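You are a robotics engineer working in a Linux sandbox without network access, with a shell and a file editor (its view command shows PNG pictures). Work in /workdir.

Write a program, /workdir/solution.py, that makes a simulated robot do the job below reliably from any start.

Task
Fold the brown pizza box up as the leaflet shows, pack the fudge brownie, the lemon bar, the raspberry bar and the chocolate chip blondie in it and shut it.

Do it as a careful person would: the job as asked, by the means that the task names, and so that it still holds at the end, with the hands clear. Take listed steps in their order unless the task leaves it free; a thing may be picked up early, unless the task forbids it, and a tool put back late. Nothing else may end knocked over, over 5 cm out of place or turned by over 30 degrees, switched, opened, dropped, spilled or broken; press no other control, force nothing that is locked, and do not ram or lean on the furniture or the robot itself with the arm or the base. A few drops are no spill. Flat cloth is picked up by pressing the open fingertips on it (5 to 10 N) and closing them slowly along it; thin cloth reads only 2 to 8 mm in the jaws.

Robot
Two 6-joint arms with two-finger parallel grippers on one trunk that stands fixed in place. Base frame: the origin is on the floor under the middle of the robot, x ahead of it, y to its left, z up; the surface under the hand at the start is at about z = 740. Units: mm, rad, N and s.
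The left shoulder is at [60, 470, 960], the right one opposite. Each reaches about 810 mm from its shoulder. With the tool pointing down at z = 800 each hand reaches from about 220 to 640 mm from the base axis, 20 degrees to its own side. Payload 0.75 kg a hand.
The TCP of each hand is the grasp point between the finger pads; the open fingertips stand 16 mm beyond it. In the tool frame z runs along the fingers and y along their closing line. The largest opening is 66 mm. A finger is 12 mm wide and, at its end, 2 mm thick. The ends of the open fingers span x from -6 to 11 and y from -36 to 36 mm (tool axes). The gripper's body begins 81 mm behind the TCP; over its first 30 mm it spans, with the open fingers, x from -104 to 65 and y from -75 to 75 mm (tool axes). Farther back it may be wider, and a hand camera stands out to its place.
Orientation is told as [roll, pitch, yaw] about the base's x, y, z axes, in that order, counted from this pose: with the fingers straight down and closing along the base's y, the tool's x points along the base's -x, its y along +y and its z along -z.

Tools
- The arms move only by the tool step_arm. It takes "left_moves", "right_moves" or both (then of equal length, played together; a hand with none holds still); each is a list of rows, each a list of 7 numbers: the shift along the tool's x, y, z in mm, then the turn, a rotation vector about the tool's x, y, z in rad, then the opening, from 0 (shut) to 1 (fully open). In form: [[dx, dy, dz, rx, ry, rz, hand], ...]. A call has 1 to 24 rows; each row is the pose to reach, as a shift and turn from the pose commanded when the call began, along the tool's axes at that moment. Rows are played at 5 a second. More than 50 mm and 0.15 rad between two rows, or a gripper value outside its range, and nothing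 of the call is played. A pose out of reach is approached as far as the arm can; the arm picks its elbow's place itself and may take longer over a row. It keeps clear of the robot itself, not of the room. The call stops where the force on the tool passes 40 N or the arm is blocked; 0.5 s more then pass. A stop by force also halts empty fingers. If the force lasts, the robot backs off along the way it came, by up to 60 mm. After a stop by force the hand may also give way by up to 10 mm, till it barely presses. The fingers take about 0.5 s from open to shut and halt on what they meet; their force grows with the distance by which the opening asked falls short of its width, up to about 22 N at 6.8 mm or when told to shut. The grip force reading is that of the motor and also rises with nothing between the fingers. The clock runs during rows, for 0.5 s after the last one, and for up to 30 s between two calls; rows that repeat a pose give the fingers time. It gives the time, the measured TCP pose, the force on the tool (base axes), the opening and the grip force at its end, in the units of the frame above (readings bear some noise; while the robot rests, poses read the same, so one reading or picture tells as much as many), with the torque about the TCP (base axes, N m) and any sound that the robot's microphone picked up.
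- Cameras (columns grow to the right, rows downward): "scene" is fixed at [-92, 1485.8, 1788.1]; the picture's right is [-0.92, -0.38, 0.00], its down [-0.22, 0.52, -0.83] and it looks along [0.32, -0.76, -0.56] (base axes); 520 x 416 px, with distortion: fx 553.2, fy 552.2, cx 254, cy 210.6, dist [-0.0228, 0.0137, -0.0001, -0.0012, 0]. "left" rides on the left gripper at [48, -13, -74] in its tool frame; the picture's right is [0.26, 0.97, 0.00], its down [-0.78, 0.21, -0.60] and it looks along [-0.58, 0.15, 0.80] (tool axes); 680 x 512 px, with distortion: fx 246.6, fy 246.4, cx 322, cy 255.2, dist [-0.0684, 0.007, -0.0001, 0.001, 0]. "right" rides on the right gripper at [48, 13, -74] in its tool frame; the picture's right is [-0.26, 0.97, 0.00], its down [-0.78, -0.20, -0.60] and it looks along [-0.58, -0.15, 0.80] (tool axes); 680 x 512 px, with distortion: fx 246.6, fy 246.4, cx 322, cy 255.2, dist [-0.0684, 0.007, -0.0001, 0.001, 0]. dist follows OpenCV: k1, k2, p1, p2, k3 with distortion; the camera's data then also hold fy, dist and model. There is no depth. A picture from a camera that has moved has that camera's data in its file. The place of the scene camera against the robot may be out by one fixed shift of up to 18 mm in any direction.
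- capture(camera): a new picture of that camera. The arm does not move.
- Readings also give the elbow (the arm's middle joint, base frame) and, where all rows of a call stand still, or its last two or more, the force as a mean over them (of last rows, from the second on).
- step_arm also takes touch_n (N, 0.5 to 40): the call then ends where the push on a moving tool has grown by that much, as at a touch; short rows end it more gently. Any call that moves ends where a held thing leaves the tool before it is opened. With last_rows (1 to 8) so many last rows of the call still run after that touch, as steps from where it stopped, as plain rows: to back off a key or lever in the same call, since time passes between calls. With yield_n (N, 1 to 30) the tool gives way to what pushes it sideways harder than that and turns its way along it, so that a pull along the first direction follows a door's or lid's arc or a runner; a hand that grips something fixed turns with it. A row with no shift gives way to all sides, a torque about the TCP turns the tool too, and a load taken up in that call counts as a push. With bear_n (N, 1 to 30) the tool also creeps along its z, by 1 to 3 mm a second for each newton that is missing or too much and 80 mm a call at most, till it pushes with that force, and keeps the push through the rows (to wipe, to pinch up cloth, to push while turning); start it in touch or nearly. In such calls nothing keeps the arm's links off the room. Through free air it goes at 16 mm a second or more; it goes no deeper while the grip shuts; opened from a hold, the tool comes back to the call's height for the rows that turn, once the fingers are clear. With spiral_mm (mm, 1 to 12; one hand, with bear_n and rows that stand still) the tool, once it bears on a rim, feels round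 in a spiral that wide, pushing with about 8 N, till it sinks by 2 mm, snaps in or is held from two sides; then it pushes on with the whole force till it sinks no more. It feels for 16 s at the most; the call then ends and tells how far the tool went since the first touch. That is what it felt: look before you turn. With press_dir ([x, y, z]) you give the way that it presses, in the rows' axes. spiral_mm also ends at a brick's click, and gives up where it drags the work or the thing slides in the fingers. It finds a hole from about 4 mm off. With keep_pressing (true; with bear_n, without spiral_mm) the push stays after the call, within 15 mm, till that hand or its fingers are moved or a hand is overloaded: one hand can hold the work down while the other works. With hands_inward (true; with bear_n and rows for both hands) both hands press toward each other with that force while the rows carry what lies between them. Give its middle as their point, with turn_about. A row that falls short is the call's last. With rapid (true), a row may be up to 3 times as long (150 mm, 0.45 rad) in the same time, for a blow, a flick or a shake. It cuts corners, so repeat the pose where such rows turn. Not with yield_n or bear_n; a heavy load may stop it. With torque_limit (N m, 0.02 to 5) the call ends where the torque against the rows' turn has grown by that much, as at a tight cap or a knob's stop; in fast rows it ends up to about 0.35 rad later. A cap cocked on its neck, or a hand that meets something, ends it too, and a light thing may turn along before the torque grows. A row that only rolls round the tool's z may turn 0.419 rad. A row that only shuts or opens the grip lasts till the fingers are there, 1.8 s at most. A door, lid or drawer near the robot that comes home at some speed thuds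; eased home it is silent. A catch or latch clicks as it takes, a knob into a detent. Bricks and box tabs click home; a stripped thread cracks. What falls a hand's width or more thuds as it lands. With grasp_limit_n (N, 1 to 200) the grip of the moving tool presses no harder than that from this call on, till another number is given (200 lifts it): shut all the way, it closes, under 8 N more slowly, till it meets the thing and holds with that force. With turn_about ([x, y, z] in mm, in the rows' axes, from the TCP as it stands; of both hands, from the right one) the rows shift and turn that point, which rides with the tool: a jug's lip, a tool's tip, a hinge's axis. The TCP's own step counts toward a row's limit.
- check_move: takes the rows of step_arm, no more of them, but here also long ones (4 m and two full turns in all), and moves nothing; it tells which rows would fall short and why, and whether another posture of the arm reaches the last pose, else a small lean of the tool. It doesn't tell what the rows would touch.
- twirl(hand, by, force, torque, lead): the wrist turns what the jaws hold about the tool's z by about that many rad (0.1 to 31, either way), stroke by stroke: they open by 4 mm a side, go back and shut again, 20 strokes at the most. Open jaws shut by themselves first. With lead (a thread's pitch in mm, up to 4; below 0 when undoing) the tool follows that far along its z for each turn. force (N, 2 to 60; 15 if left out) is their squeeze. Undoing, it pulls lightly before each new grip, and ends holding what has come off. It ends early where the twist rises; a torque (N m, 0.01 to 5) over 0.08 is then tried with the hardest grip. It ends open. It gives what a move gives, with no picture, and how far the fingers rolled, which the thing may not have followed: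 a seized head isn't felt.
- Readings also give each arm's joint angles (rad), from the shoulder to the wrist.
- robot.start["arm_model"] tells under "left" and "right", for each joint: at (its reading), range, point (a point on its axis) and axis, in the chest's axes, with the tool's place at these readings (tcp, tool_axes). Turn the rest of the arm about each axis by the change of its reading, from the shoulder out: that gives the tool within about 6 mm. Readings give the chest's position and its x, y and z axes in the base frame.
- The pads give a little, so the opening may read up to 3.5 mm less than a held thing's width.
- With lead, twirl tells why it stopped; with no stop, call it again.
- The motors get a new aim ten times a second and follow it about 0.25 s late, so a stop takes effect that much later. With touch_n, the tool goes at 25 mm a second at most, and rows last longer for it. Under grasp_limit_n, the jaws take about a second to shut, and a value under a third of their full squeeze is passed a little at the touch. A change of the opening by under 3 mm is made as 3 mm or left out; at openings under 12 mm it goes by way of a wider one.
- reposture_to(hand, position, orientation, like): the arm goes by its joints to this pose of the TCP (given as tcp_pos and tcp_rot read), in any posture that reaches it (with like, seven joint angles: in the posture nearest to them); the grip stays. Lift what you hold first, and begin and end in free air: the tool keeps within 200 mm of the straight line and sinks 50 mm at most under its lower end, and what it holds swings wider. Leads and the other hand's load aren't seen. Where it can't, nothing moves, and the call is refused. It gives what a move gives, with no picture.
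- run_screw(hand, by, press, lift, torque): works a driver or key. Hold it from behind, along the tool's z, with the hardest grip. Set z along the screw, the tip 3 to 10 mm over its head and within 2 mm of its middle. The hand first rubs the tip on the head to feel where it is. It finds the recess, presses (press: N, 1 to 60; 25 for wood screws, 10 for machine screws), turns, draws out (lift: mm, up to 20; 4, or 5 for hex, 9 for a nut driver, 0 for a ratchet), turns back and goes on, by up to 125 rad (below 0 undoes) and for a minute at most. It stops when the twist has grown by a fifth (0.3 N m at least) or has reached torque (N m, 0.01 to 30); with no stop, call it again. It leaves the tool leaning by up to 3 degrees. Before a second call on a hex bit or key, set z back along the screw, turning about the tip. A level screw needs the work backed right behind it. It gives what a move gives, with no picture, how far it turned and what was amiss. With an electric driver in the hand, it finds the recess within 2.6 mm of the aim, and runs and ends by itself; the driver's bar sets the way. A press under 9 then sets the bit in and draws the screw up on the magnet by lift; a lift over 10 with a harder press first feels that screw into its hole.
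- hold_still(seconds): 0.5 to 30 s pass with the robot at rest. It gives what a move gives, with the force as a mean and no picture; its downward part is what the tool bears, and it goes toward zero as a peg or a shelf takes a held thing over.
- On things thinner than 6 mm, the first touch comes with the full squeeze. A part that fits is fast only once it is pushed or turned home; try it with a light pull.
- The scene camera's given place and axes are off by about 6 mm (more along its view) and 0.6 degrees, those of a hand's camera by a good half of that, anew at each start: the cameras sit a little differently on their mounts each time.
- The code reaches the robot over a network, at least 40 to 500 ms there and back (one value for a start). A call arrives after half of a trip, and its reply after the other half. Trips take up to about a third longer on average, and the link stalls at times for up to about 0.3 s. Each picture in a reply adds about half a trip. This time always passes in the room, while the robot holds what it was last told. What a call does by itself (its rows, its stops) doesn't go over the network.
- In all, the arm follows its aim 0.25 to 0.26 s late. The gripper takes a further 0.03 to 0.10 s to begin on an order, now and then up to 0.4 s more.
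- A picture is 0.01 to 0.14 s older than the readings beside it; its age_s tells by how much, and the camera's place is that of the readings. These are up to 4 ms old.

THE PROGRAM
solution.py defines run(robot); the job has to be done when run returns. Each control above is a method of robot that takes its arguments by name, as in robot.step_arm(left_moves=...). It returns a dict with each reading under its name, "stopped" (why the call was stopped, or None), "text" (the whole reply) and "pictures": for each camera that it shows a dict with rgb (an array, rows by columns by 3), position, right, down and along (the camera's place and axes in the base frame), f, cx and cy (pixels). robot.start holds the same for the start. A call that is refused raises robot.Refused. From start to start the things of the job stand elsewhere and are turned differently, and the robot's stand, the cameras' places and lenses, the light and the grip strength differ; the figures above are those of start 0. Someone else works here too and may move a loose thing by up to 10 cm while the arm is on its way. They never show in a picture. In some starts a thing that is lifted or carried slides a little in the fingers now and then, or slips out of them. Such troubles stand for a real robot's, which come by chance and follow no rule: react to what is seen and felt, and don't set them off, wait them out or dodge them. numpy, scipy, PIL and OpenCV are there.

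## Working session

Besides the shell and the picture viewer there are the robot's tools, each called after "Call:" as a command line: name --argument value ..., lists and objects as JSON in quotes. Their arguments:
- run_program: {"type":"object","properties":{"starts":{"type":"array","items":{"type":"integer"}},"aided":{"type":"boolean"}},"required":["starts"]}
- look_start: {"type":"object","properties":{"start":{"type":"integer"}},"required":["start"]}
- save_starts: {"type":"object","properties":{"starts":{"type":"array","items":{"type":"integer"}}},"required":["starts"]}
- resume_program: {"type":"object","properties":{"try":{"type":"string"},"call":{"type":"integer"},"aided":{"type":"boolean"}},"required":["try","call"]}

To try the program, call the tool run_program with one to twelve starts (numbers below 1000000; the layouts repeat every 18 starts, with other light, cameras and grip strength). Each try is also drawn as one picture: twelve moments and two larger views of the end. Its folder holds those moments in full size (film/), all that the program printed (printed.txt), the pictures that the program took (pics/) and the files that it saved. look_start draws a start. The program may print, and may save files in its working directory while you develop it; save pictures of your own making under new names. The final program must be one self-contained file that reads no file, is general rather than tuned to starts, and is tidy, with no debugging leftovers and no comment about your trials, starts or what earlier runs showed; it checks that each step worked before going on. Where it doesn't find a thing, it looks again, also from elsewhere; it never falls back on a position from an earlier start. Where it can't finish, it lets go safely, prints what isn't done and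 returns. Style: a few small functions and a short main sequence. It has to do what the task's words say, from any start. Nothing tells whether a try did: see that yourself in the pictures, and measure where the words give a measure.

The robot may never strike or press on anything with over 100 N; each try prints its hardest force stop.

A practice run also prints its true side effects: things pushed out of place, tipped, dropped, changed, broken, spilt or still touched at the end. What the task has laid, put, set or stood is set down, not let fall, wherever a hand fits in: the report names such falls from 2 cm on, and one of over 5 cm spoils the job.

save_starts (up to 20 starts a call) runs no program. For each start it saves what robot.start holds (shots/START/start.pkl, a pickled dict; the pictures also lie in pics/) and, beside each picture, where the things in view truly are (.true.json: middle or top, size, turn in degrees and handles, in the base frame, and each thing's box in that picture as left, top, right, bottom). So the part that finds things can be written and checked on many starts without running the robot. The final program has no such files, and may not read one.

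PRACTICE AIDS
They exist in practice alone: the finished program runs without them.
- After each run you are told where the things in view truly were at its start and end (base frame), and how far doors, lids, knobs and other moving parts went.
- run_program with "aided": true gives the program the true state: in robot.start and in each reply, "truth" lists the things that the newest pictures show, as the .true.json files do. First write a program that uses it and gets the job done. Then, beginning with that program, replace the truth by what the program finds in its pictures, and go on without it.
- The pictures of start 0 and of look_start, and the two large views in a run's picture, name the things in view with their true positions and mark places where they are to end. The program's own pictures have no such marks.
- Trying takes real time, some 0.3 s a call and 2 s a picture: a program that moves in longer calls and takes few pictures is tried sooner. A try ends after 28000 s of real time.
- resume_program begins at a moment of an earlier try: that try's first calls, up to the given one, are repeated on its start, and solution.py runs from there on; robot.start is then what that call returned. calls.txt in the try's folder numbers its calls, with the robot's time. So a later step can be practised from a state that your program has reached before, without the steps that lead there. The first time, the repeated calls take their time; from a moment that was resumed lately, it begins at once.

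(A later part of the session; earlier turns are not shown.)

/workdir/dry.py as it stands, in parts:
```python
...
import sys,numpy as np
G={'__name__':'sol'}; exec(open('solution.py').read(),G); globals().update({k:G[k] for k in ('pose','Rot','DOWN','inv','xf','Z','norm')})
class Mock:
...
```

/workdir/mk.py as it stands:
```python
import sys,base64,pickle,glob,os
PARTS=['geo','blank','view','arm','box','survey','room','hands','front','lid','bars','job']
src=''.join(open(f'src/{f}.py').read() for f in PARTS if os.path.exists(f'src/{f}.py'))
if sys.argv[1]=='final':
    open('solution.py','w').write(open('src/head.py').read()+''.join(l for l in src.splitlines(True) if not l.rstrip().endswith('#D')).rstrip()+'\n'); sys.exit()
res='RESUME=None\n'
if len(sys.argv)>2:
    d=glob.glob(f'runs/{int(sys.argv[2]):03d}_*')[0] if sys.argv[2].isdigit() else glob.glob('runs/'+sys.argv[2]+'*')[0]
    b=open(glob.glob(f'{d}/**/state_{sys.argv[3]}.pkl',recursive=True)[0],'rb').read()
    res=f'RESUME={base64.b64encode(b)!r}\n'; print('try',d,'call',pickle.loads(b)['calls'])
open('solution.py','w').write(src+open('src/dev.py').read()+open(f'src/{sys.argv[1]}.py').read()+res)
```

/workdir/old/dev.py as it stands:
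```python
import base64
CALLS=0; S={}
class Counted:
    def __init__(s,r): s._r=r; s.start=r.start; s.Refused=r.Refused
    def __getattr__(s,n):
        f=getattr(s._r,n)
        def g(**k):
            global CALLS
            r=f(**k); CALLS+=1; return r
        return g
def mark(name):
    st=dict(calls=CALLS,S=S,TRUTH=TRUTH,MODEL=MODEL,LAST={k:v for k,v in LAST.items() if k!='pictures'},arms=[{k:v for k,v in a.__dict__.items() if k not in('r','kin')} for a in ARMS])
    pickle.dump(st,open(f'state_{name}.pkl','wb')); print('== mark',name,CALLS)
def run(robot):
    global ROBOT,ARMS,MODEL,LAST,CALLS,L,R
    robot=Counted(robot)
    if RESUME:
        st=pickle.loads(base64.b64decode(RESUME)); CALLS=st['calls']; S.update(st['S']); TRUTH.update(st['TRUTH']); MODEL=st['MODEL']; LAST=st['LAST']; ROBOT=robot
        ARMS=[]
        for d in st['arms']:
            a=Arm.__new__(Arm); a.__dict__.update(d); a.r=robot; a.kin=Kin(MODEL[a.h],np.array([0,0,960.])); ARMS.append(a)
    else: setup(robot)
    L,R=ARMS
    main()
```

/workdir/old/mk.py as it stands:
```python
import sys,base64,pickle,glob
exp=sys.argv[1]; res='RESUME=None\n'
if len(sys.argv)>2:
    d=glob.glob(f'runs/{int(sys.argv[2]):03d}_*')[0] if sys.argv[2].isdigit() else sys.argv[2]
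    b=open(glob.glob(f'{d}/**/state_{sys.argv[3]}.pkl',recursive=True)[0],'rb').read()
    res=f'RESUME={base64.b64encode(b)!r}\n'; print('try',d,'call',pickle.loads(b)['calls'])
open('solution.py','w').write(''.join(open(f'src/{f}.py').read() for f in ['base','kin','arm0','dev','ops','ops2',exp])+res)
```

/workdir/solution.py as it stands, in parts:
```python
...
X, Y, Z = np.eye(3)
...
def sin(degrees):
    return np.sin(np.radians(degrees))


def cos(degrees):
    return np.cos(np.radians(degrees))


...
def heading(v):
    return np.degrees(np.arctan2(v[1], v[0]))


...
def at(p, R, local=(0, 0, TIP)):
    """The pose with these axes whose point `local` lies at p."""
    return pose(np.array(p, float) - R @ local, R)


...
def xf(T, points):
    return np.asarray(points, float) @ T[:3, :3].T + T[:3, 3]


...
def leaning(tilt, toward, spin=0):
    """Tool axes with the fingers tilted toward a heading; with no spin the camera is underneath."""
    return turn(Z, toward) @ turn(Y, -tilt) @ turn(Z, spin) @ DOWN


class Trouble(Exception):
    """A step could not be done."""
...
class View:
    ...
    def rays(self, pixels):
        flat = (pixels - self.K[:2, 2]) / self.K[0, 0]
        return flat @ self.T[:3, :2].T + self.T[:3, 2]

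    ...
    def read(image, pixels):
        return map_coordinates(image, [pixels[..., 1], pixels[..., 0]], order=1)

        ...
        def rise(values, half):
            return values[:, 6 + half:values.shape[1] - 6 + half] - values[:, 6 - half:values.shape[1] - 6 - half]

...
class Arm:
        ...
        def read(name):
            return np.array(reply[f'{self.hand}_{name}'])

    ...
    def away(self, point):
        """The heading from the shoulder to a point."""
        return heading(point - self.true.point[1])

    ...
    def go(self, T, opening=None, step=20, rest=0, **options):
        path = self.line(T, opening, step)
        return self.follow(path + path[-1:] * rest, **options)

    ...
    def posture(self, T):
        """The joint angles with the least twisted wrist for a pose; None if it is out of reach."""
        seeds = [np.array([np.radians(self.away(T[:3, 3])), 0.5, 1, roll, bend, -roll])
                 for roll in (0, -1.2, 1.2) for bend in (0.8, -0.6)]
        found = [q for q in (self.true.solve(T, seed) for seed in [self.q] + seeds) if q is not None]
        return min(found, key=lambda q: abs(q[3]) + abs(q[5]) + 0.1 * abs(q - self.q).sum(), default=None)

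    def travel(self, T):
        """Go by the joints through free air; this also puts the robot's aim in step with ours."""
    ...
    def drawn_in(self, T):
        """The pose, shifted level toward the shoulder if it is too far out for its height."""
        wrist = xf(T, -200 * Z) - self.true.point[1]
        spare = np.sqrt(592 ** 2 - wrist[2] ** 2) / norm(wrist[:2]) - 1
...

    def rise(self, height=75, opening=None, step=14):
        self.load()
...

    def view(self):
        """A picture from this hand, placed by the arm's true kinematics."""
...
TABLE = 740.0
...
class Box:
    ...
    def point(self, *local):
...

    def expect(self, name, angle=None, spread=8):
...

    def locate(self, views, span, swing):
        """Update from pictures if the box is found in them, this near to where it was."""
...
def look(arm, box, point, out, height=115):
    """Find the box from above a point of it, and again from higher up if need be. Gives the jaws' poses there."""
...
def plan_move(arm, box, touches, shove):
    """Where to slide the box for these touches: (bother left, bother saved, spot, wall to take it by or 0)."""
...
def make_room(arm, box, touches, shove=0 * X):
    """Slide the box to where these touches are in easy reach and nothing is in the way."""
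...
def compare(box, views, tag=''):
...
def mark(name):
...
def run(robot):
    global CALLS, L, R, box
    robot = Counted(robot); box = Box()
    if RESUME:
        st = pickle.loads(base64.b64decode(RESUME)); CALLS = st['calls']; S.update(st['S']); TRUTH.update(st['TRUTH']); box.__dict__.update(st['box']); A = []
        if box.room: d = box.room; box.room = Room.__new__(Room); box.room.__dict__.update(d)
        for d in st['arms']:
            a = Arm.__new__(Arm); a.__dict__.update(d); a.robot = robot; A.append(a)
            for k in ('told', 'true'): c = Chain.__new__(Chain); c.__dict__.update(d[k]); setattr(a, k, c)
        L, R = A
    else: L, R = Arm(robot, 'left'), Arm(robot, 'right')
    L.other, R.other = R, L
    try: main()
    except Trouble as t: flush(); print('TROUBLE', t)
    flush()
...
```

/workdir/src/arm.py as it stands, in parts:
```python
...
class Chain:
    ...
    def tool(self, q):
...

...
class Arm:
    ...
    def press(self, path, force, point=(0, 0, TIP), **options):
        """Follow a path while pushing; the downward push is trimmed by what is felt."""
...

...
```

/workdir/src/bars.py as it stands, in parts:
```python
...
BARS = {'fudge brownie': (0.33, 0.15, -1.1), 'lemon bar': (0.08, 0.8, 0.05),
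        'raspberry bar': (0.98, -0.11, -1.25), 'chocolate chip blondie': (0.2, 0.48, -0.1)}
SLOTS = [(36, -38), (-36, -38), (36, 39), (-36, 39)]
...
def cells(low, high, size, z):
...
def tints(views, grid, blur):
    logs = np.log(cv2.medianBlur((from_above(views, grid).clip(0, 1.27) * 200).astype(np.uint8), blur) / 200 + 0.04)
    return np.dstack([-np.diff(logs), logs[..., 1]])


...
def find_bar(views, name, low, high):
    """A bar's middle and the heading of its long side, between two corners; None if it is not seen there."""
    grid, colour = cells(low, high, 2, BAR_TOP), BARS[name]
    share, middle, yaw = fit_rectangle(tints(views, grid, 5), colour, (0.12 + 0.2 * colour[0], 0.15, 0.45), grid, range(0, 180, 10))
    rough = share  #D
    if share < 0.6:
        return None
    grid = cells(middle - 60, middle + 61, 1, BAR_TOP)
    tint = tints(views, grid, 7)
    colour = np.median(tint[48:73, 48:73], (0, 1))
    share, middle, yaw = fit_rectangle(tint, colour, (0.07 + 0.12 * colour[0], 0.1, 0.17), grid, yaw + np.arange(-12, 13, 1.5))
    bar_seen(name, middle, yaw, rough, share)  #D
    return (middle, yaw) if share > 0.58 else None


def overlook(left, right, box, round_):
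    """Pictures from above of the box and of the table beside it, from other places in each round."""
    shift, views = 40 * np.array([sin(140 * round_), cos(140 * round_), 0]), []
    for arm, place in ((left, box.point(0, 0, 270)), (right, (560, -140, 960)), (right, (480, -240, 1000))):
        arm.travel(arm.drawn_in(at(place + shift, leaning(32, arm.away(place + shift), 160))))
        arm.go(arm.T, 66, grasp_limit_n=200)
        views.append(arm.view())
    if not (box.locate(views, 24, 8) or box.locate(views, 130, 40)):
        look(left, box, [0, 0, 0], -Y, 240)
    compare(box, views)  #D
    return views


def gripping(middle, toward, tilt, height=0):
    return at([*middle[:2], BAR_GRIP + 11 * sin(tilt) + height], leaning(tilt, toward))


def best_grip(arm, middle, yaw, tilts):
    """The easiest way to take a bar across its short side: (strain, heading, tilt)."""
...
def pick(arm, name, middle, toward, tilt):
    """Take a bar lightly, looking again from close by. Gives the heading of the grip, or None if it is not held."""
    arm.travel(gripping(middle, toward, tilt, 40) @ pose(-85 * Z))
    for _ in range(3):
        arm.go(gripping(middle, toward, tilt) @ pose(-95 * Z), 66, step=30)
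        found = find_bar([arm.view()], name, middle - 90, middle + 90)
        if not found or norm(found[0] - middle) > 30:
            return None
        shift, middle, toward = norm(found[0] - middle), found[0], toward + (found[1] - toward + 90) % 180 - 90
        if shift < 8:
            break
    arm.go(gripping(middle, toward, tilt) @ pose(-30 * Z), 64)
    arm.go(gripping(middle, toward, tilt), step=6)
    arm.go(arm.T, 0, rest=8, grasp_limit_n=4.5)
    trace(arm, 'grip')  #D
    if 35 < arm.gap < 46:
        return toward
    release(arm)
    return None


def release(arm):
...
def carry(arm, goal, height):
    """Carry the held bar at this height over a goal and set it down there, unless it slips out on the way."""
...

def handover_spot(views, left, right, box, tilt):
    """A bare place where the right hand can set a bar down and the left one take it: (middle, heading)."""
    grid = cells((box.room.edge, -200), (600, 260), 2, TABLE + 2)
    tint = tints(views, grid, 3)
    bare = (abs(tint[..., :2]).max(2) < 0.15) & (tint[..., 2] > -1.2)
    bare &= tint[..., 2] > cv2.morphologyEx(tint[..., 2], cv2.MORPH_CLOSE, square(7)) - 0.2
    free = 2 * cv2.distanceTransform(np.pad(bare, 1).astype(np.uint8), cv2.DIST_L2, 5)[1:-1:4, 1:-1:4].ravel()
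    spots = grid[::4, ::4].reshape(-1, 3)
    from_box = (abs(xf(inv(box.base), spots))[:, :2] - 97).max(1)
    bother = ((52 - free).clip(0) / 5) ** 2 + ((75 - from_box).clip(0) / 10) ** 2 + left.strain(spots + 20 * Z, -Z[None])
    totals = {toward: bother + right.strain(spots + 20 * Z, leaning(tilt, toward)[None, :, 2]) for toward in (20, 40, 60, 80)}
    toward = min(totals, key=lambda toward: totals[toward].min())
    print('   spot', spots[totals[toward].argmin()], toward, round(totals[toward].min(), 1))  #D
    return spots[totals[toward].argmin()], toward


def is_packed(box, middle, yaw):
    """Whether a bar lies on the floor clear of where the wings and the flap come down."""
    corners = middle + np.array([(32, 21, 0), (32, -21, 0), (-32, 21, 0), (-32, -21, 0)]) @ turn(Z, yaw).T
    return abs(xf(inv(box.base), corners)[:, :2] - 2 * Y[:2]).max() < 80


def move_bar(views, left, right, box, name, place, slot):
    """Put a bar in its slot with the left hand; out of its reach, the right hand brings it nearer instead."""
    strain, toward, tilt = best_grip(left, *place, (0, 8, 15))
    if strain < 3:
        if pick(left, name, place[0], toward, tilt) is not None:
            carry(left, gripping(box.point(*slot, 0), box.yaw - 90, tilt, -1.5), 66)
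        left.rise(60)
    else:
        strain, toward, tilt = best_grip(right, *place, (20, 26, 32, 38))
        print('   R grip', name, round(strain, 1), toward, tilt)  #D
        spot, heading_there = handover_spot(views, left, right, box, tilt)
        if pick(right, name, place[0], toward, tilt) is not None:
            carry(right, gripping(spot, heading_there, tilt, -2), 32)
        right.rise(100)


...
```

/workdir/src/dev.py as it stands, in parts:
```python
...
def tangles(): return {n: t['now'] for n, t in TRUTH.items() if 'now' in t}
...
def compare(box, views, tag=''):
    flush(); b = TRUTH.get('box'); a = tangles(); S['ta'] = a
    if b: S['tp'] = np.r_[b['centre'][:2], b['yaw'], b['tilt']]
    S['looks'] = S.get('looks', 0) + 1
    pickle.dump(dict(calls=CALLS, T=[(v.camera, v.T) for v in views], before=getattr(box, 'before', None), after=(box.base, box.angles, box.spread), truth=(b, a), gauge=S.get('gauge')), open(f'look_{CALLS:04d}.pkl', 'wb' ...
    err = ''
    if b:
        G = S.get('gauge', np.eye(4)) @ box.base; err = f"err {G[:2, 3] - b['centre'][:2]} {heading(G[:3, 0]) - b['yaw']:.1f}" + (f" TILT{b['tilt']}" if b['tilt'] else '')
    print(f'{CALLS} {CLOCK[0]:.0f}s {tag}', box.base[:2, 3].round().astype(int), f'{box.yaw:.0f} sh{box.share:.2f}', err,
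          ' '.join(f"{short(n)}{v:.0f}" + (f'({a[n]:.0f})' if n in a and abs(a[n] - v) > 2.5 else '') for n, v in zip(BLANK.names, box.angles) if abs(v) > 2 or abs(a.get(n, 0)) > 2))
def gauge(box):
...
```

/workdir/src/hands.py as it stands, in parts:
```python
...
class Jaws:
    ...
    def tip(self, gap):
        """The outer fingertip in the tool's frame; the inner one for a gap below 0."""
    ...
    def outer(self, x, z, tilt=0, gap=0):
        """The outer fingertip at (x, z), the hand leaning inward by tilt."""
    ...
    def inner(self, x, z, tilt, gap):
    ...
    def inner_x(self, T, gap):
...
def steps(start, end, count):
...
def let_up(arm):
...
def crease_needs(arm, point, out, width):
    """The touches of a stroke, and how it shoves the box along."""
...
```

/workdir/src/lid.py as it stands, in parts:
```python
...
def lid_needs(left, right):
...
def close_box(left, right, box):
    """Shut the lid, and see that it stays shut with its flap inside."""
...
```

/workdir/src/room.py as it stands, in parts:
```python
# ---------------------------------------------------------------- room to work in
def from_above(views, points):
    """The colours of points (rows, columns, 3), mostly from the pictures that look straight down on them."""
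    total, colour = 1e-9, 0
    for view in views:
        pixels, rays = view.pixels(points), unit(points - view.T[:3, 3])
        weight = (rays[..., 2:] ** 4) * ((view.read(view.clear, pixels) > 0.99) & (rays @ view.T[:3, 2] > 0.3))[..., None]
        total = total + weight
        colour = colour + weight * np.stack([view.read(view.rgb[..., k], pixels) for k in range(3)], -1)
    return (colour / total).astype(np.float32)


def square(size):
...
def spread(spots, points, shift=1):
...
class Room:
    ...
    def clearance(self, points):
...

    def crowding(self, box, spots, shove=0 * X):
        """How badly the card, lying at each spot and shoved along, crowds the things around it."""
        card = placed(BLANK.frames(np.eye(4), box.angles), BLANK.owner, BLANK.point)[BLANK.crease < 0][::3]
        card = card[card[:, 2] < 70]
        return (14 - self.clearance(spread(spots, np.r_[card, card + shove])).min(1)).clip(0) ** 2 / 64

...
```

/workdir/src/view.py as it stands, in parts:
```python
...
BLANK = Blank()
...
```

View /workdir/runs/103_start12/film.png

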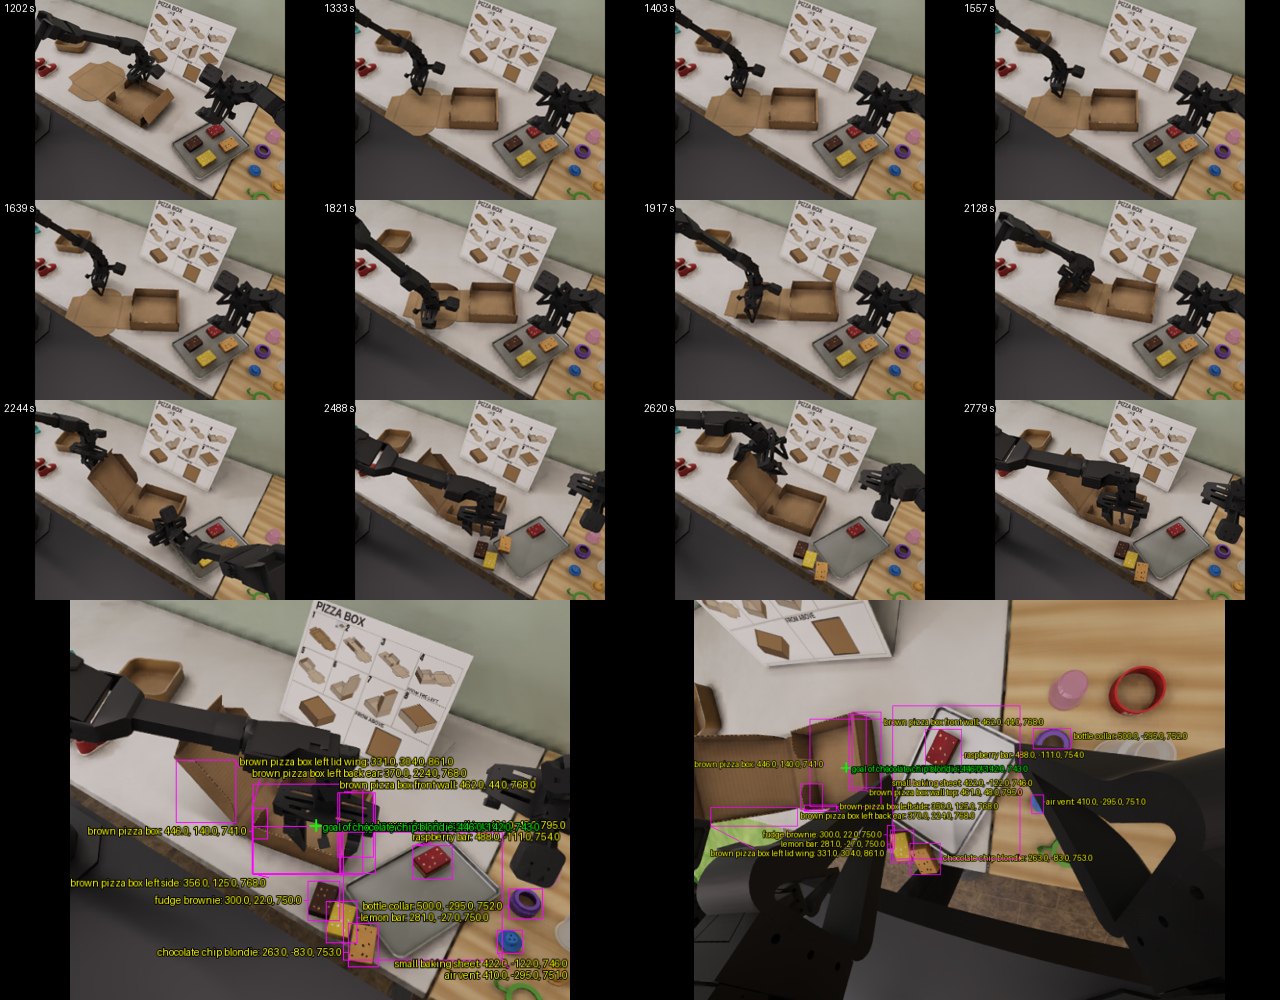

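```bash
cd /workdir && cut -c1-520 runs/103_start12/printed.txt | sed -e 's/fr[0-9]* to[0-9()]* in[0-9()]* //; s/le9[0-9] lfe[0-9]* //; s/ri9[0-9] rfe[0-9]* //' | sed -n 79,96p; for r in 099 100 101 102 103; do ls -ld --time-style=full-iso runs/${r}_start12 | cut -c30-; done; ls -l --time-style=full-iso solution.py; ls -l --time-style=full-iso runs/103_start12/ | head -12; ls runs/103_start12/pics | wc -l
```

```text
1387 2339s  [455 140] 9 sh0.81 err [3.1 0.1] 0.4 ba40(36) li14(17) fl56 lbe90(86) lw87 ri92(89) rfe90 rbe86 rw93(90)
     lem(293,-31,18 0.79/0.62 e4,-1,-2 z750) ras(494,-111,162 0.74/0.56 e3,-1,8 z754) chi(464,-179,153 0.88/0.83 e4,-1,1 z754)
1400 2354s  [456 140] 9 sh0.86 err [ 3.4 -0. ] 0.6 ba39(36) li15 fl56 lbe89 lw88 rbe88(84) rw91
     fud(313,24,18 0.83/0.64 e7,-4,0 z750) lem(293,-31,18 0.81/0.60 e4,-1,-2 z750) ras(496,-111,158 0.76/0.57 e5,-1,4 z754) chi(464,-179,150 0.87/0.84 e4,-1,-2 z754) fud(306,26,18 0.63/0.84 e0,-2,0 z750) grip[g43 F15 ] carry[g20 F-2 ]
1419 2386s  [455 140] 9 sh0.84 err [ 3.2 -0.1] 0.1 ba42(36) li16 fl56 lbe90(86) lw88 rbe86 rw96(90)
   R grip chocolate chip blondie 0.1 333.0 20
   spot [372. -40. 742.] 20 26.5
     lem(290,-26,18 0.78/0.56 e4,-2,-0 z750) ras(497,-113,158 0.75/0.57 e4,-2,4 z754) chi(465,-180,153 0.88/0.83 e3,-1,1 z754) chi(466,-180,153 0.82/0.88 e4,-1,1 z754) grip[g40 F1 ] carry[g40 F-3 ] carry[g40 F1 ] carry[g41 F7 ] carry[g42 F9 ]
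1441 2423s  [456 140] 9 sh0.84 err [3.4 0.1] 0.2 ba40(36) li15 fl54(58) le89 lfe90 lbe88 lw88 rbe86 rw94(90)
     fud(312,22,18 0.70/0.56 e6,-4,-0 z750) lem(290,-25,18 0.77/0.64 e4,-1,-0 z750) ras(496,-112,158 0.74/0.56 e3,-1,4 z754) chi(370,-41,20 0.75/0.85 e1,-1,-1 z759)
1454 2438s  [456 140] 9 sh0.84 err [ 3.5 -0.1] 0.5 ba40(36) li14(17) fl54(58) le89 lfe90 lbe89 lw89 rbe87(84) rw93(90)
     fud(311,22,18 0.64/0.52 e5,-4,-0 z750) lem(291,-28,18 0.86/0.67 e5,-4,-0 z750) ras(497,-112,158 0.78/0.58 e4,-1,4 z754) chi(369,-40,20 0.73/0.82 e0,-0,-1 z759)
1467 2453s  [455 140] 10 sh0.77 err [ 2.8 -0. ] 0.9 ba52(36) li12(17) fl54(58) lbe89(86) lw96(89) rbe88(84) rw94(90)
     lem(289,-25,18 0.80/0.65 e3,-1,-0 z750) ras(495,-113,156 0.74/0.57 e2,-2,2 z754) chi(370,-41,22 0.77/0.84 e1,-1,0 z759)
1480 2469s  [456 140] 9 sh0.81 err [3.5 0.2] 0.6 ba48(36) li11(17) fl53(58) lbe89 lw99(89) rbe88(84) rw95(90)
     fud(313,21,18 0.78/0.63 e7,-5,-0 z750) lem(290,-25,18 0.81/0.60 e4,-1,-0 z750) ras(497,-113,158 0.75/0.57 e4,-2,4 z754) chi(369,-41,22 0.78/0.86 e0,-1,0 z759) fud(306,24,18 0.68/0.87 e0,-2,-0 z750) grip[g50 F14 ]
1498 2497s  [456 140] 9 sh0.83 err [ 3.5 -0.1] 0.6 ba56(36) li13(17) fl53(58) lbe89 lw103(89) rbe88(84) rw100(90)
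   R grip chocolate chip blondie 0.1 23.0 20
 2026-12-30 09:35:59.217741190 +0000 runs/099_start12
 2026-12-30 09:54:55.061789098 +0000 runs/100_start12
 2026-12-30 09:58:59.005799387 +0000 runs/101_start12
 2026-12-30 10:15:38.285841535 +0000 runs/102_start12
 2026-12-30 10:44:51.393915479 +0000 runs/103_start12
-rw-r--r-- 1 agent agent 419617 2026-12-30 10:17:00.181560048 +0000 solution.py
total 2540
-rw-r--r-- 1 agent agent   38016 1970-01-01 00:00:00.000000000 +0000 calls.txt
drwxr-xr-x 2 agent agent    4096 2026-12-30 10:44:51.201915471 +0000 film
-rw-r--r-- 1 agent agent 1338701 1970-01-01 00:00:00.000000000 +0000 film.png
-rw-r--r-- 1 agent agent    2166 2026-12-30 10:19:27.415640068 +0000 look_0712.pkl
-rw-r--r-- 1 agent agent    2132 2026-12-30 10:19:44.161974456 +0000 look_0723.pkl
-rw-r--r-- 1 agent agent    2132 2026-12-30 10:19:49.785852143 +0000 look_0726.pkl
-rw-r--r-- 1 agent agent    2132 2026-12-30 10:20:17.207081382 +0000 look_0749.pkl
-rw-r--r-- 1 agent agent    2132 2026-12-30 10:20:49.690674536 +0000 look_0773.pkl
-rw-r--r-- 1 agent agent    2132 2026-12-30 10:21:19.709759107 +0000 look_0798.pkl
-rw-r--r-- 1 agent agent    2132 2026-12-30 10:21:46.877372849 +0000 look_0821.pkl
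-rw-r--r-- 1 agent agent    2132 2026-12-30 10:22:13.693667689 +0000 look_0844.pkl
328
```

```bash
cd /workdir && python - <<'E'
s=open('src/bars.py').read()
s=s.replace("from_above(views, grid)","from_above(views, grid, 16)").replace("if share > 0.58 else None","if share > 0.42 else None")
a=s.index('def overlook'); b=s.index('def gripping')
s=s[:a]+'''def overlook(left, right, box, relay, round_):
    """Pictures from above of the box and of the table beside it, from other places in each round."""
    shift, views = 40 * np.array([sin(140 * round_), cos(140 * round_), 0]), []
    for arm, place in ((right, (560, -140, 960)), (right, (480, -240, 1000)), (left, relay + (-30, 20, 220)), (left, box.point(-20, 20, 270))):
        arm.travel(arm.drawn_in(at(place + shift, leaning(32, arm.away(place + shift), 160))))
        arm.go(arm.T, 66, grasp_limit_n=200)
        views.append(arm.view())
    if not (box.locate(views[1:], 24, 8) or box.locate(views[1:], 130, 40)):
        look(left, box, [0, 0, 0], -Y, 240)
    compare(box, views)  #D
    return views


'''+s[b:]
a=s.index('def handover_spot'); b=s.index('def is_packed')
s=s[:a]+'''def best_relay(left, right, spots, free, tilt):
    """Of spots with so much room round them, the best for passing a bar from the right hand to the left: (middle, heading)."""
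    bother = ((56 - free).clip(0) / 5) ** 2 + left.strain(spots + 20 * Z, -Z[None]) + spots[:, 1] / 200
    totals = {toward: bother + right.strain(spots + 20 * Z, leaning(tilt, toward)[None, :, 2]) for toward in (20, 40, 60, 80)}
    toward = min(totals, key=lambda toward: totals[toward].min())
    print('   spot', spots[totals[toward].argmin()], toward, round(totals[toward].min(), 1))  #D
    return spots[totals[toward].argmin()], toward


def bare_spots(views, box):
    """Spots on the table before the box, and how much bare room each one has now."""
    grid = cells((box.room.edge, -200), (600, 260), 2, TABLE + 2)
    tint = tints(views, grid, 3)
    bare = (abs(tint[..., :2]).max(2) < 0.15) & (tint[..., 2] > -1.2)
    bare &= tint[..., 2] > cv2.morphologyEx(tint[..., 2], cv2.MORPH_CLOSE, square(7)) - 0.2
    free = 2 * cv2.distanceTransform(np.pad(bare, 1).astype(np.uint8), cv2.DIST_L2, 5)[1:-1:4, 1:-1:4].ravel()
    spots = grid[::4, ::4].reshape(-1, 3)
    return spots, np.minimum(free, (abs(xf(inv(box.base), spots))[:, :2] - 112).max(1))


'''+s[b:]
a=s.index('def move_bar')
s=s[:a]+'''def pass_over(views, left, right, box, name, place):
    """Bring a bar within the left hand's reach. Gives its new place, or None if it was not held."""
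    strain, toward, tilt = best_grip(right, *place, (20, 26, 32, 38))
    print('   R grip', name, round(strain, 1), toward, tilt)  #D
    place_there, resting = best_relay(left, right, *bare_spots(views, box), tilt), right.T
    held = pick(right, name, place[0], toward, tilt)
    if held:
        carry(right, gripping(*place_there, tilt, -2), 32)
    right.rise(60)
    right.travel(resting)
    return place_there if held else None


def put_in(left, box, name, place, slot):
    _, toward, tilt = best_grip(left, *place, (0, 8, 15))
    if pick(left, name, place[0], toward, tilt):
        carry(left, gripping(box.point(*slot, 0), box.yaw - 90, tilt, -1.5), 62)
    left.rise(60)


def pack_bars(left, right, box):
    """Bring the bars into the box one by one, going each time by what is seen."""
    def strain(place):
        return best_grip(left, *place, (0, 8, 15))[0]

    spots = box.room.CELLS[::2, ::2].reshape(-1, 3)
    relay, _ = best_relay(left, right, spots, np.minimum(box.room.clearance(spots), spots[:, 0] - box.room.edge) - 6, 26)
    box.room.keep_free(relay, 66)
    make_room(left, box, [(left, (*slot, 10), -Z) for slot in SLOTS])
    box.spread[:] = 0.2
    for round_ in range(20):
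        views = overlook(left, right, box, relay, round_)
        places = {name: find_bar(views, name, (box.room.edge - 30, -420), (780, 420)) for name in BARS}
        seen = {name: place for name, place in places.items() if place}
        loose = [name for name in seen if not is_packed(box, *seen[name])]
        if len(seen) == len(BARS) and not loose:
            return
        if loose and (len(seen) == len(BARS) or round_ % 3 == 2):
            name = min(loose, key=lambda name: strain(seen[name]))
            others = [place[0] for other, place in seen.items() if other != name]
            slot = max(SLOTS, key=lambda slot: min([norm(box.point(*slot, 22) - other) for other in others] + [68]))
            place = seen[name] if strain(seen[name]) < 3 else pass_over(views, left, right, box, name, seen[name])
            if place:
                put_in(left, box, name, place, slot)
        if round_ > 7: raise Trouble('rounds')  #D
    raise Trouble('not all the bars are in the box')


'''
s=s.replace('''Gives the heading of the grip, or None if it is not held."""''','''Tells whether it is held."""''')
s=s.replace("""        if not found or norm(found[0] - middle) > 30:
            return None""","""        if not found or norm(found[0] - middle) > 30:
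            return False""")
s=s.replace("""    if 35 < arm.gap < 46:
        return toward
    release(arm)
    return None""","""    if 35 < arm.gap < 46:
        return True
    release(arm)
    return False""")
s=s.replace("shift, middle, toward = norm(found[0] - middle), found[0],","shift, middle, toward = norm((found[0] - middle)[:2]), found[0],").replace("norm(found[0] - middle) > 30","norm((found[0] - middle)[:2]) > 30")
open('src/bars.py','w').write(s)
r=open('src/room.py').read()
r=r.replace("def from_above(views, points):","def from_above(views, points, bias=4):").replace("(rays[..., 2:] ** 4)","(rays[..., 2:] ** bias)").replace("total, colour = 1e-9, 0","total, colour = 1e-15, 0")
r=r.replace('''    def crowding(''','''    def keep_free(self, point, radius):
        self.gaps = np.minimum(self.gaps, norm((self.CELLS - point)[..., :2], axis=2) - radius)

    def crowding(''')
open('src/room.py','w').write(r)
l=open('src/lid.py').read()
l=l.replace("""    for _ in range(3):
        make_room(left, box, lid_needs(left, right)[1:])
        look(left, box, [0, 0, 0], -Y, 240)
""","""    for _ in range(3):
        make_room(left, box, lid_needs(left, right)[1:])
        for name in ('back', 'lid', 'flap'):
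            box.expect(name, spread=4)
        look(left, box, [0, 0, 0], -Y, 240)
        mark('ready')  #D
""")
open('src/lid.py','w').write(l)
E
cat > src/e2.py <<'E'
def main():
    pack_bars(L,R,box); mark('packed')
    close_box(L,R,box); mark('shut')
E
python mk.py e2 103 lid; cat > t27.py <<'E'
import sys,numpy as np,pickle,base64,time
G={'__name__':'sol'}; exec(open('solution.py').read().replace('    try: main()','    try: pass'),G)
class M: start={}; Refused=Exception
G['run'](M()); globals().update(G); left,right=L,R
spots = box.room.CELLS[::2, ::2].reshape(-1, 3)
relay, _ = best_relay(left, right, spots, np.minimum(box.room.clearance(spots), spots[:, 0] - box.room.edge) - 6, 26)
box.room.keep_free(relay, 66)
for needs in ([(left, (*slot, 10), -Z) for slot in SLOTS],lid_needs(L,R)[1:]):
    l,saved,spot,sx=plan_move(L,box,needs,0*X); print(round(l,1),round(saved,1),spot[:2,3],heading(spot[:3,0]),sx); box.base=spot
for p in ((560, -140, 960),(480, -240, 1000)): print(R.posture(R.drawn_in(at(p, leaning(32, R.away(p), 160)))))
for p in (relay + (-30, 20, 220),box.point(-20,20,270)): print(L.posture(L.drawn_in(at(p, leaning(32, L.away(p), 160)))))
E
python t27.py
```

```text
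try runs/103_start12 call 1334
   spot [444.  44. 740.] 20 0.3
0.5 88.1 [440. 220.] 9.17289752591461 -1
0.3 47.6 [420. 220.] 0.0 -1
[ 0.6  0.5  1.3  0.1  0.9 -2.8]
[ 0.5  0.   1.8  0.1  0.8 -2.8]
[0.9 0.3 1.6 0.  0.7 2.8]
[ 0.6 -0.2  2.   0.   0.8  2.8]
```

Call:
resume_program --try "runs/103_start12" --call 1334 --aided true

```text
start 12: the program ran to its end; ended at 2275 s after 20 calls; force stops 8, the hardest at 49 N; side effects: shoe basket was pushed out of place; picture: runs/104_start12/film.png
truly, at the start (base frame, mm): brown pizza box middle [507.0, 284.0, 741.0], turned -3.0 degrees; fudge brownie middle [387.0, -63.0, 754.0], turned -112.0 degrees; brown pizza box inside top [507.0, 286.0, 743.0], turned -3.0 degrees; lemon bar middle [355.0, -132.0, 754.0], turned -114.0 degrees; raspberry bar middle [486.0, -110.0, 754.0], turned -116.0 degrees; chocolate chip blondie middle [455.0, -178.0, 754.0], turned -118.0 degrees; small baking sheet middle [421.0, -121.0, 746.0], turned -115.0 degrees; brown pizza box left side middle [389.0, 291.0, 741.0], turned to 0.0 degrees (shut 90.0, open 0.0); brown pizza box left front ear middle [382.0, 168.0, 741.0], turned to -0.0 degrees (shut 90.0, open 0.0); air vent middle [410.0, -295.0, 751.0], turned -90.0 degrees; brown pizza box front wall middle [499.0, 161.0, 741.0], turned to -0.0 degrees (shut 90.0, open 0.0); brown pizza box wall top middle [498.0, 131.0, 741.0], turned to -0.0 degrees (shut 90.0, open 0.0); brown pizza box left back ear middle [396.0, 413.0, 741.0], turned to 0.0 degrees (shut 90.0, open 0.0); brown pizza box inner wall middle [496.0, 102.0, 741.0], turned to -0.0 degrees (shut 90.0, open 0.0); brown pizza box back wall middle [514.0, 407.0, 741.0], turned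 to -0.0 degrees (shut 90.0, open 0.0); handle ring middle [325.0, -350.0, 757.0], turned -90.0 degrees
truly, at the end (base frame, mm): brown pizza box middle [435.0, 216.0, 742.0], turned 8.0 degrees; fudge brownie middle [387.0, -63.0, 754.0], turned -112.0 degrees; brown pizza box inside top [434.0, 217.0, 743.0], turned 8.0 degrees; lemon bar middle [355.0, -132.0, 754.0], turned -114.0 degrees; raspberry bar middle [486.0, -110.0, 754.0], turned -116.0 degrees; chocolate chip blondie middle [455.0, -178.0, 754.0], turned -118.0 degrees; air vent middle [410.0, -295.0, 751.0], turned -90.0 degrees; small baking sheet middle [421.0, -121.0, 746.0], turned -115.0 degrees; bottle collar middle [500.0, -295.0, 752.0], turned -90.0 degrees; brown pizza box left side middle [345.0, 203.0, 768.0], turned to 91.9 degrees (shut 90.0, open 0.0); handle ring middle [325.0, -350.0, 757.0], turned -90.0 degrees; brown pizza box left back ear middle [360.0, 302.0, 767.0], turned to 84.0 degrees (shut 90.0, open 0.0); bottle nipple middle [400.0, -380.0, 758.0], turned -90.0 degrees; training bottle middle [485.0, -390.0, 789.0], turned -90.0 degrees; brown pizza box inner wall middle [450.0, 113.0, 795.0], turned to 83.4 degrees (shut 90.0, open 0.0); brown pizza box left front ear middle [388.0, 114.0, 767.0], turned to 88.6 degrees (shut 90.0, open 0.0)
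truly, parts that move: brown pizza box left side turns from 90 (shut) to 0 (open) degrees: 0 at the start, 0 to 154.2 on the way, 91.9 at the end; brown pizza box left front ear turns from 90 (shut) to 0 (open) degrees: -0 at the start, -57 to 140.2 on the way, 88.6 at the end; brown pizza box front wall turns from 90 (shut) to 0 (open) degrees: -0 at the start, -0.1 to 93 on the way, 51.8 at the end; brown pizza box wall top turns from 90 (shut) to 0 (open) degrees: -0 at the start, -0 to 68.5 on the way, 34.2 at the end; brown pizza box left back ear turns from 90 (shut) to 0 (open) degrees: 0 at the start, -57.1 to 143.4 on the way, 84 at the end; brown pizza box inner wall turns from 90 (shut) to 0 (open) degrees: -0 at the start, -0 to 140.1 on the way, 83.4 at the end; brown pizza box back wall turns from 90 (shut) to 0 (open) degrees: -0 at the start, -2.6 to 0.7 on the way, -0 at the end; brown pizza box left lid wing turns from 90 (shut) to 0 (open) degrees: 0 at the start, -0.2 to 3 on the way, 0.1 at the end
   spot [444.  44. 740.] 20 0.3
   plan 0.5 88.1 [440. 220.] 9 -1
1337 2253s  [451 155] 10 sh0.56 err [1.9 1.9] -0.0 fr89(52) to89(34) in90(84) ba36(-0) li10(17) fl55 le91 lfe90 lbe87(84) lw88 ri92 rfe90 rbe85(82) rw90
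     wall<-8,62,-2,0>[g2 F-1 ]
1348 2269s LOST [440 220] 9 sh0.47 err [-1.5  4. ] 1.4 fr89(52) to89(34) in90(83) ba36(-0) li10(17) fl55 le88(92) lfe90 lbe87(84) lw88 ri92 rfe90 rbe85(82) rw90
1351 2272s LOST [440 220] 9 sh0.48 err [-1.5  4. ] 1.4 fr89(52) to89(34) in90(83) ba36(-0) li10(17) fl55 le88(92) lfe90 lbe87(84) lw88 ri92 rfe90 rbe85(82) rw90
1354 2274s LOST [440 220] 9 sh0.50 err [-1.5  4. ] 1.4 fr89(52) to89(34) in90(83) ba36(-0) li10(17) fl55 le88(92) lfe90 lbe87(84) lw88 ri92 rfe90 rbe85(82) rw90
TROUBLE the box is not where it can be seen
```

```bash
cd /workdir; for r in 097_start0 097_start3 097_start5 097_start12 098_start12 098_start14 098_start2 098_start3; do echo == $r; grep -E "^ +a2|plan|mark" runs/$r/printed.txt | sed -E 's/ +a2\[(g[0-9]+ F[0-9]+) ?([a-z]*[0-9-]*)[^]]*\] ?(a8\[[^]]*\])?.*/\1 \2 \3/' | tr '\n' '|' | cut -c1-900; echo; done
```

```text
== 097_start0
== mark s 43 59s|   plan 0.1 6.1 [440. 190.] 16 0|g61 F24 le5 a8[g60 F26 le11]|g60 F24 le12 a8[g60 F25 le18]|g57 F23 le36 a8[g56 F23 le43]|   plan 0.1 2.0 [430. 190.] 16 -1|g62 F27 ri8 a8[g62 F28 ri14]|g59 F27 ri29 a8[g58 F25 ri35]|== mark sides 339 588s|   plan 0.2 16.7 [370. 210.] 20 1|   plan 0.5 47.8 [430. 180.] 20 1|== mark ears 451 893s|   plan 0.7 152.4 [320. 180.] 0 1|g60 F27 to4 a8[g60 F26 to7,in6]|g58 F30 to2 a8[g57 F25 in32]|== mark inner 558 1104s|g64 F28 fr6 a8[g64 F24 fr11]|g64 F25 fr28 a8[g63 F26 fr35]|== mark front 631 1242s|   plan 0.2 13.3 [340. 190.] 5 1|== mark square 663 1292s|== mark raised 688 1345s|== mark lock 730 1410s|

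== 097_start3
== mark s 43 60s|   plan 0.2 3.6 [490. 300.] -4 0|g60 F28 le7 a8[g59 F27 le13]|g58 F20 le30 a8[g57 F26 le38]|   plan 0.4 38.0 [450. 300.] 0 -1|g64 F26 ri7 a8[g64 F24 ri13]|g57 F25 ri32 a8[g56 F27 ri40]|== mark sides 268 448s|   plan 0.3 25.9 [480. 300.] 2 1|== mark ears 366 730s|   plan 0.1 4.1 [460. 290.] 0 -1|g61 F25 to2 a8[g61 F26 to5,in5]|g61 F28 to3 a8[g60 F24 to6,in6]|g58 F27 in27 a8[g58 F25 in33]|== mark inner 480 928s|g64 F22 fr7 a8[g64 F27 fr12,in90]|g64 F27 fr29 a8[g63 F25 fr35]|== mark front 555 1071s|   plan 0.5 40.3 [420. 240.] -5 -1|== mark square 587 1121s|== mark raised 612 1175s|

== 097_start5
== mark s 43 50s|g60 F26 ri6 a8[g60 F26 ri12]|g62 F30 ri10 a8[g61 F25 ri16]|g55 F25 ri33 a8[g54 F25 ri40]|   plan 0.5 193.0 [420. 290.] 20 1|g61 F25 le7 a8[g60 F26 le13]|g60 F23 le29 a8[g58 F26 le36]|== mark sides 339 552s|   plan 0.5 57.2 [480. 260.] 20 1|== mark ears 437 816s|   plan 0.5 133.2 [410. 270.] 10 -1|g60 F26 to2 a8[g60 F26 to6,in6]|g62 F21 to5 a8[g62 F26 to8,in8]|g59 F24 to4 a8[g58 F25 to6,in32]|== mark inner 596 1095s|g64 F26 fr6 a8[g64 F26 fr11]|g64 F24 fr27 a8[g63 F28 fr34]|== mark front 669 1219s|   plan 0.3 8.6 [360. 270.] 0 1|== mark square 701 1263s|== mark raised 726 1311s|

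== 097_start12
== mark s 43 53s|   plan 0.2 6.0 [490. 290.] -3 0|g60 F26 le7 a8[g60 F27 le13]|g57 F24 le32 a8[g56 F27 le38]|   plan 0.3 30.7 [450. 290.] -4 -1|g62 F28 ri8 a8[g62 F25 ri14]|g58 F23 ri32 a8[g56 F28 ri40]|== mark sides 268 402s|   plan 0.2 14.1 [470. 290.] -5 -1|

== 098_start12
== mark s 43 52s|   plan 0.2 6.0 [490. 290.] -3 0|g61 F26 le7 a8[g60 F27 le13]|g58 F22 le31 a8[g57 F26 le38]|   plan 0.3 32.2 [450. 290.] -3 -1|g63 F23 ri8 a8[g62 F28 ri14]|g57 F25 ri33 a8[g56 F25 ri40]|== mark sides 263 391s|   plan 0.3 28.6 [460. 290.] -10 1|== mark ears 369 673s|g62 F25 to4 a8[g61 F26 to7,in6]|g59 F25 in22 a8[g58 F25 in28]|g49 F29 to4 a8[g39 F27 to8,in65]|== mark inner 531 1015s|g63 F30 fr6 a8[g63 F24 fr12]|g64 F25 fr28 a8[g63 F28 fr35]|g44 F30 fr60 |== mark front 625 1168s|   plan 0.2 3.2 [450. 240.] -5 -1|== mark square 649 1204s|== mark raised 673 1236s|

== 098_start14
== mark s 43 54s|g62 F23 ri8 a8[g61 F27 ri14]|g59 F23 ri32 a8[g58 F28 ri39]|   plan 0.5 79.5 [470. 300.] 0 1|g62 F26 le8 a8[g62 F27 le14]|g58 F24 le32 a8[g57 F26 le39]|== mark sides 269 435s|   plan 0.1 5.6 [440. 330.] 10 -1|   plan 0.1 1.9 [470. 340.] -5 -1|== mark ears 389 738s|g62 F24 to2 a8[g61 F26 to5,in5]|g61 F26 to4 a8[g61 F25 to7,in7]|g58 F26 to5 a8[g57 F27 to6,in30]|== mark inner 517 956s|g64 F28 fr5 a8[g64 F26 fr11]|g64 F28 fr28 a8[g63 F29 fr35]|== mark front 591 1085s|   plan 0.6 98.1 [420. 260.] 0 -1|== mark square 615 1125s|== mark raised 639 1159s|

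== 098_start2
== mark s 43 50s|g62 F28 ri7 a8[g61 F24 ri14]|g60 F28 ri20 a8[g59 F24 ri27]|g57 F28 ri40 a8[g52 F28 ri52]|   plan 0.5 90.2 [430. 150.] 15 1|g61 F25 le5 a8[g61 F27 le11]|g61 F26 le6 a8[g60 F25 le12]|g59 F23 le22 a8[g58 F25 le29]|g50 F23 le51 a8[g44 F22 le64]|== mark sides 352 543s|   plan 0.5 76.1 [360. 190.] 26 1|   plan 0.5 79.0 [420. 160.] 15 1|== mark ears 472 845s|   plan 1.5 252.0 [390. 140.] -30 -1|g60 F23 to4 a8[g60 F28 to7,in6]|g57 F29 to4 a8[g56 F25 to6,in29]|== mark inner 557 988s|g62 F31 fr6 a8[g61 F24 fr11]|g65 F27 fr26 a8[g64 F26 fr32]|g48 F31 fr55 a8[g41 F25 fr68,rfe82]|== mark front 655 1147s|   plan 0.8 194.7 [400. 150.] -5 -1|== mark square 679 1183s|== mark raised 703 1216s|

== 098_start3
== mark s 43 59s|   plan 0.2 3.6 [490. 300.] -4 0|g60 F31 le7 a8[g60 F29 le13]|g59 F25 le29 a8[g58 F28 le36]|   plan 0.4 41.1 [450. 300.] 0 -1|g63 F20 ri8 a8[g62 F24 ri14]|g58 F25 ri34 a8[g56 F26 ri41]|== mark sides 269 437s|   plan 0.4 38.5 [470. 300.] -5 1|== mark ears 375 734s|g62 F19 to3 a8[g62 F26 to6,in6]|g61 F32 to2 a8[g61 F22 to4,in16]|g57 F29 in35 a8[g55 F24 in41]|
```

```bash
cd /workdir && cat > src/e2.py <<'E'
def test_pry(arm, jaws, cap, hair, pin=12, N=26):
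    gap=45+pin+4; x=gap-pin; tilt=-4.5; weight=N; out=[]
    arm.go(jaws.outer(x, 50, tilt, gap), gap, grasp_limit_n=200); arm.travel(arm.T)
    arm.go(jaws.outer(x, 8, tilt, gap), step=14); arm.go(jaws.outer(x, -1, tilt, gap), step=4)
    for share in (0.6, 1, 1): arm.press([(jaws.outer(x, -0.5, tilt, gap), gap)] * 2, -share * weight * Z, jaws.tip(20))
    while tilt < cap - 0.01:
        out.append(f'{1000*arm.moment @ jaws.along/arm.force[2]:.0f}')
        tilt += 0.5
        arm.press([(jaws.outer(x, -0.5, tilt, gap), gap)] * 2, -weight * Z)
    z=-0.5 - gap * sin(tilt)
    def say(tag):
        T=inv(jaws.frame)@arm.true.tool(arm.q_read); o,i=xf(T,jaws.tip(arm.gap)),xf(T,jaws.tip(-arm.gap))
        out.append(f"{tag}[g{arm.gap:.1f} F{arm.force[2]:.0f} m{1000*arm.moment @ jaws.along/arm.force[2]:.0f} o{o[0]:.1f},{o[2]:.1f} i{i[2]:.1f} w{tangles()['right wing']:.1f}]")
    def pinch(): arm.press([(arm.T, arm.gap - 18)] * 7, -N * Z, grasp_limit_n=6); say('p')
    def rock(to, rows, squeeze=14):
        x = jaws.inner_x(arm.T, arm.gap)
        keys = steps((x, tilt), (x - 0.3 * max(to - tilt, 0) - (squeeze > 0 > tilt), to), rows)
        arm.press([(jaws.inner(u, z, a, arm.gap), arm.gap - squeeze) for u, a in keys], -N * Z - squeeze / 4 * jaws.out, jaws.tip(-60), grasp_limit_n=7.5); say(f'r{to:.1f}')
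        return to
    say('land')
    if hair:
        level, wide = tilt, arm.gap
        pinch(); tilt = rock(level + 2, 3)
        arm.press([(arm.T, min(wide + 3, 66))] * 4, -N * Z)
        tilt = rock(level - 0.2, 3, 0)
    pinch()
    if arm.gap>pin+39:
        tilt=rock(2.5,4); tilt=rock(6,3)
    print(cap,hair,pin,' '.join(out))
    arm.press([(arm.T,66)]*3,-10*Z); let_up(arm)
def main():
    for name in ('front', 'top', 'inner', 'left', 'right', 'left front ear', 'right front ear'): box.expect(name, 90, 0.2)
    point,out=np.array([85.6,241.6,0]),X
    make_room(L,box,*crease_needs(L,point,out,45))
    for cap,hair,pin in [(-2,1,12),(-2,0,12),(-3,1,12),(-3,0,12),(-3.5,0,12),(-2.5,0,12),(-2.5,1,17),(-3.5,1,17),(-2.5,1,6),(-3.5,1,6)]:
        jaws=look(L,box,point,out); test_pry(L,jaws,cap,hair,pin)
    make_room(L,box,lid_needs(L,R))
    pack_bars(L,R,box); mark('packed')
E
python mk.py e2 102 lock; sed -i 's/^def compare(box, views, tag=.*/&/' src/dev.py; python - <<'E'
d=open('/workdir/src/dev.py').read()
d=d.replace("if abs(v) > 2 or abs(a.get(n, 0)) > 2))","if (abs(v) > 2 or abs(a.get(n, 0)) > 2) and (box.spread[BLANK.names.index(n)] > 0.3 or abs(a.get(n, v) - v) > 4)))")
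open('/workdir/src/dev.py','w').write(d)
E
python mk.py e2 102 lock
```

```text
try runs/102_start12 call 709
try runs/102_start12 call 709
```

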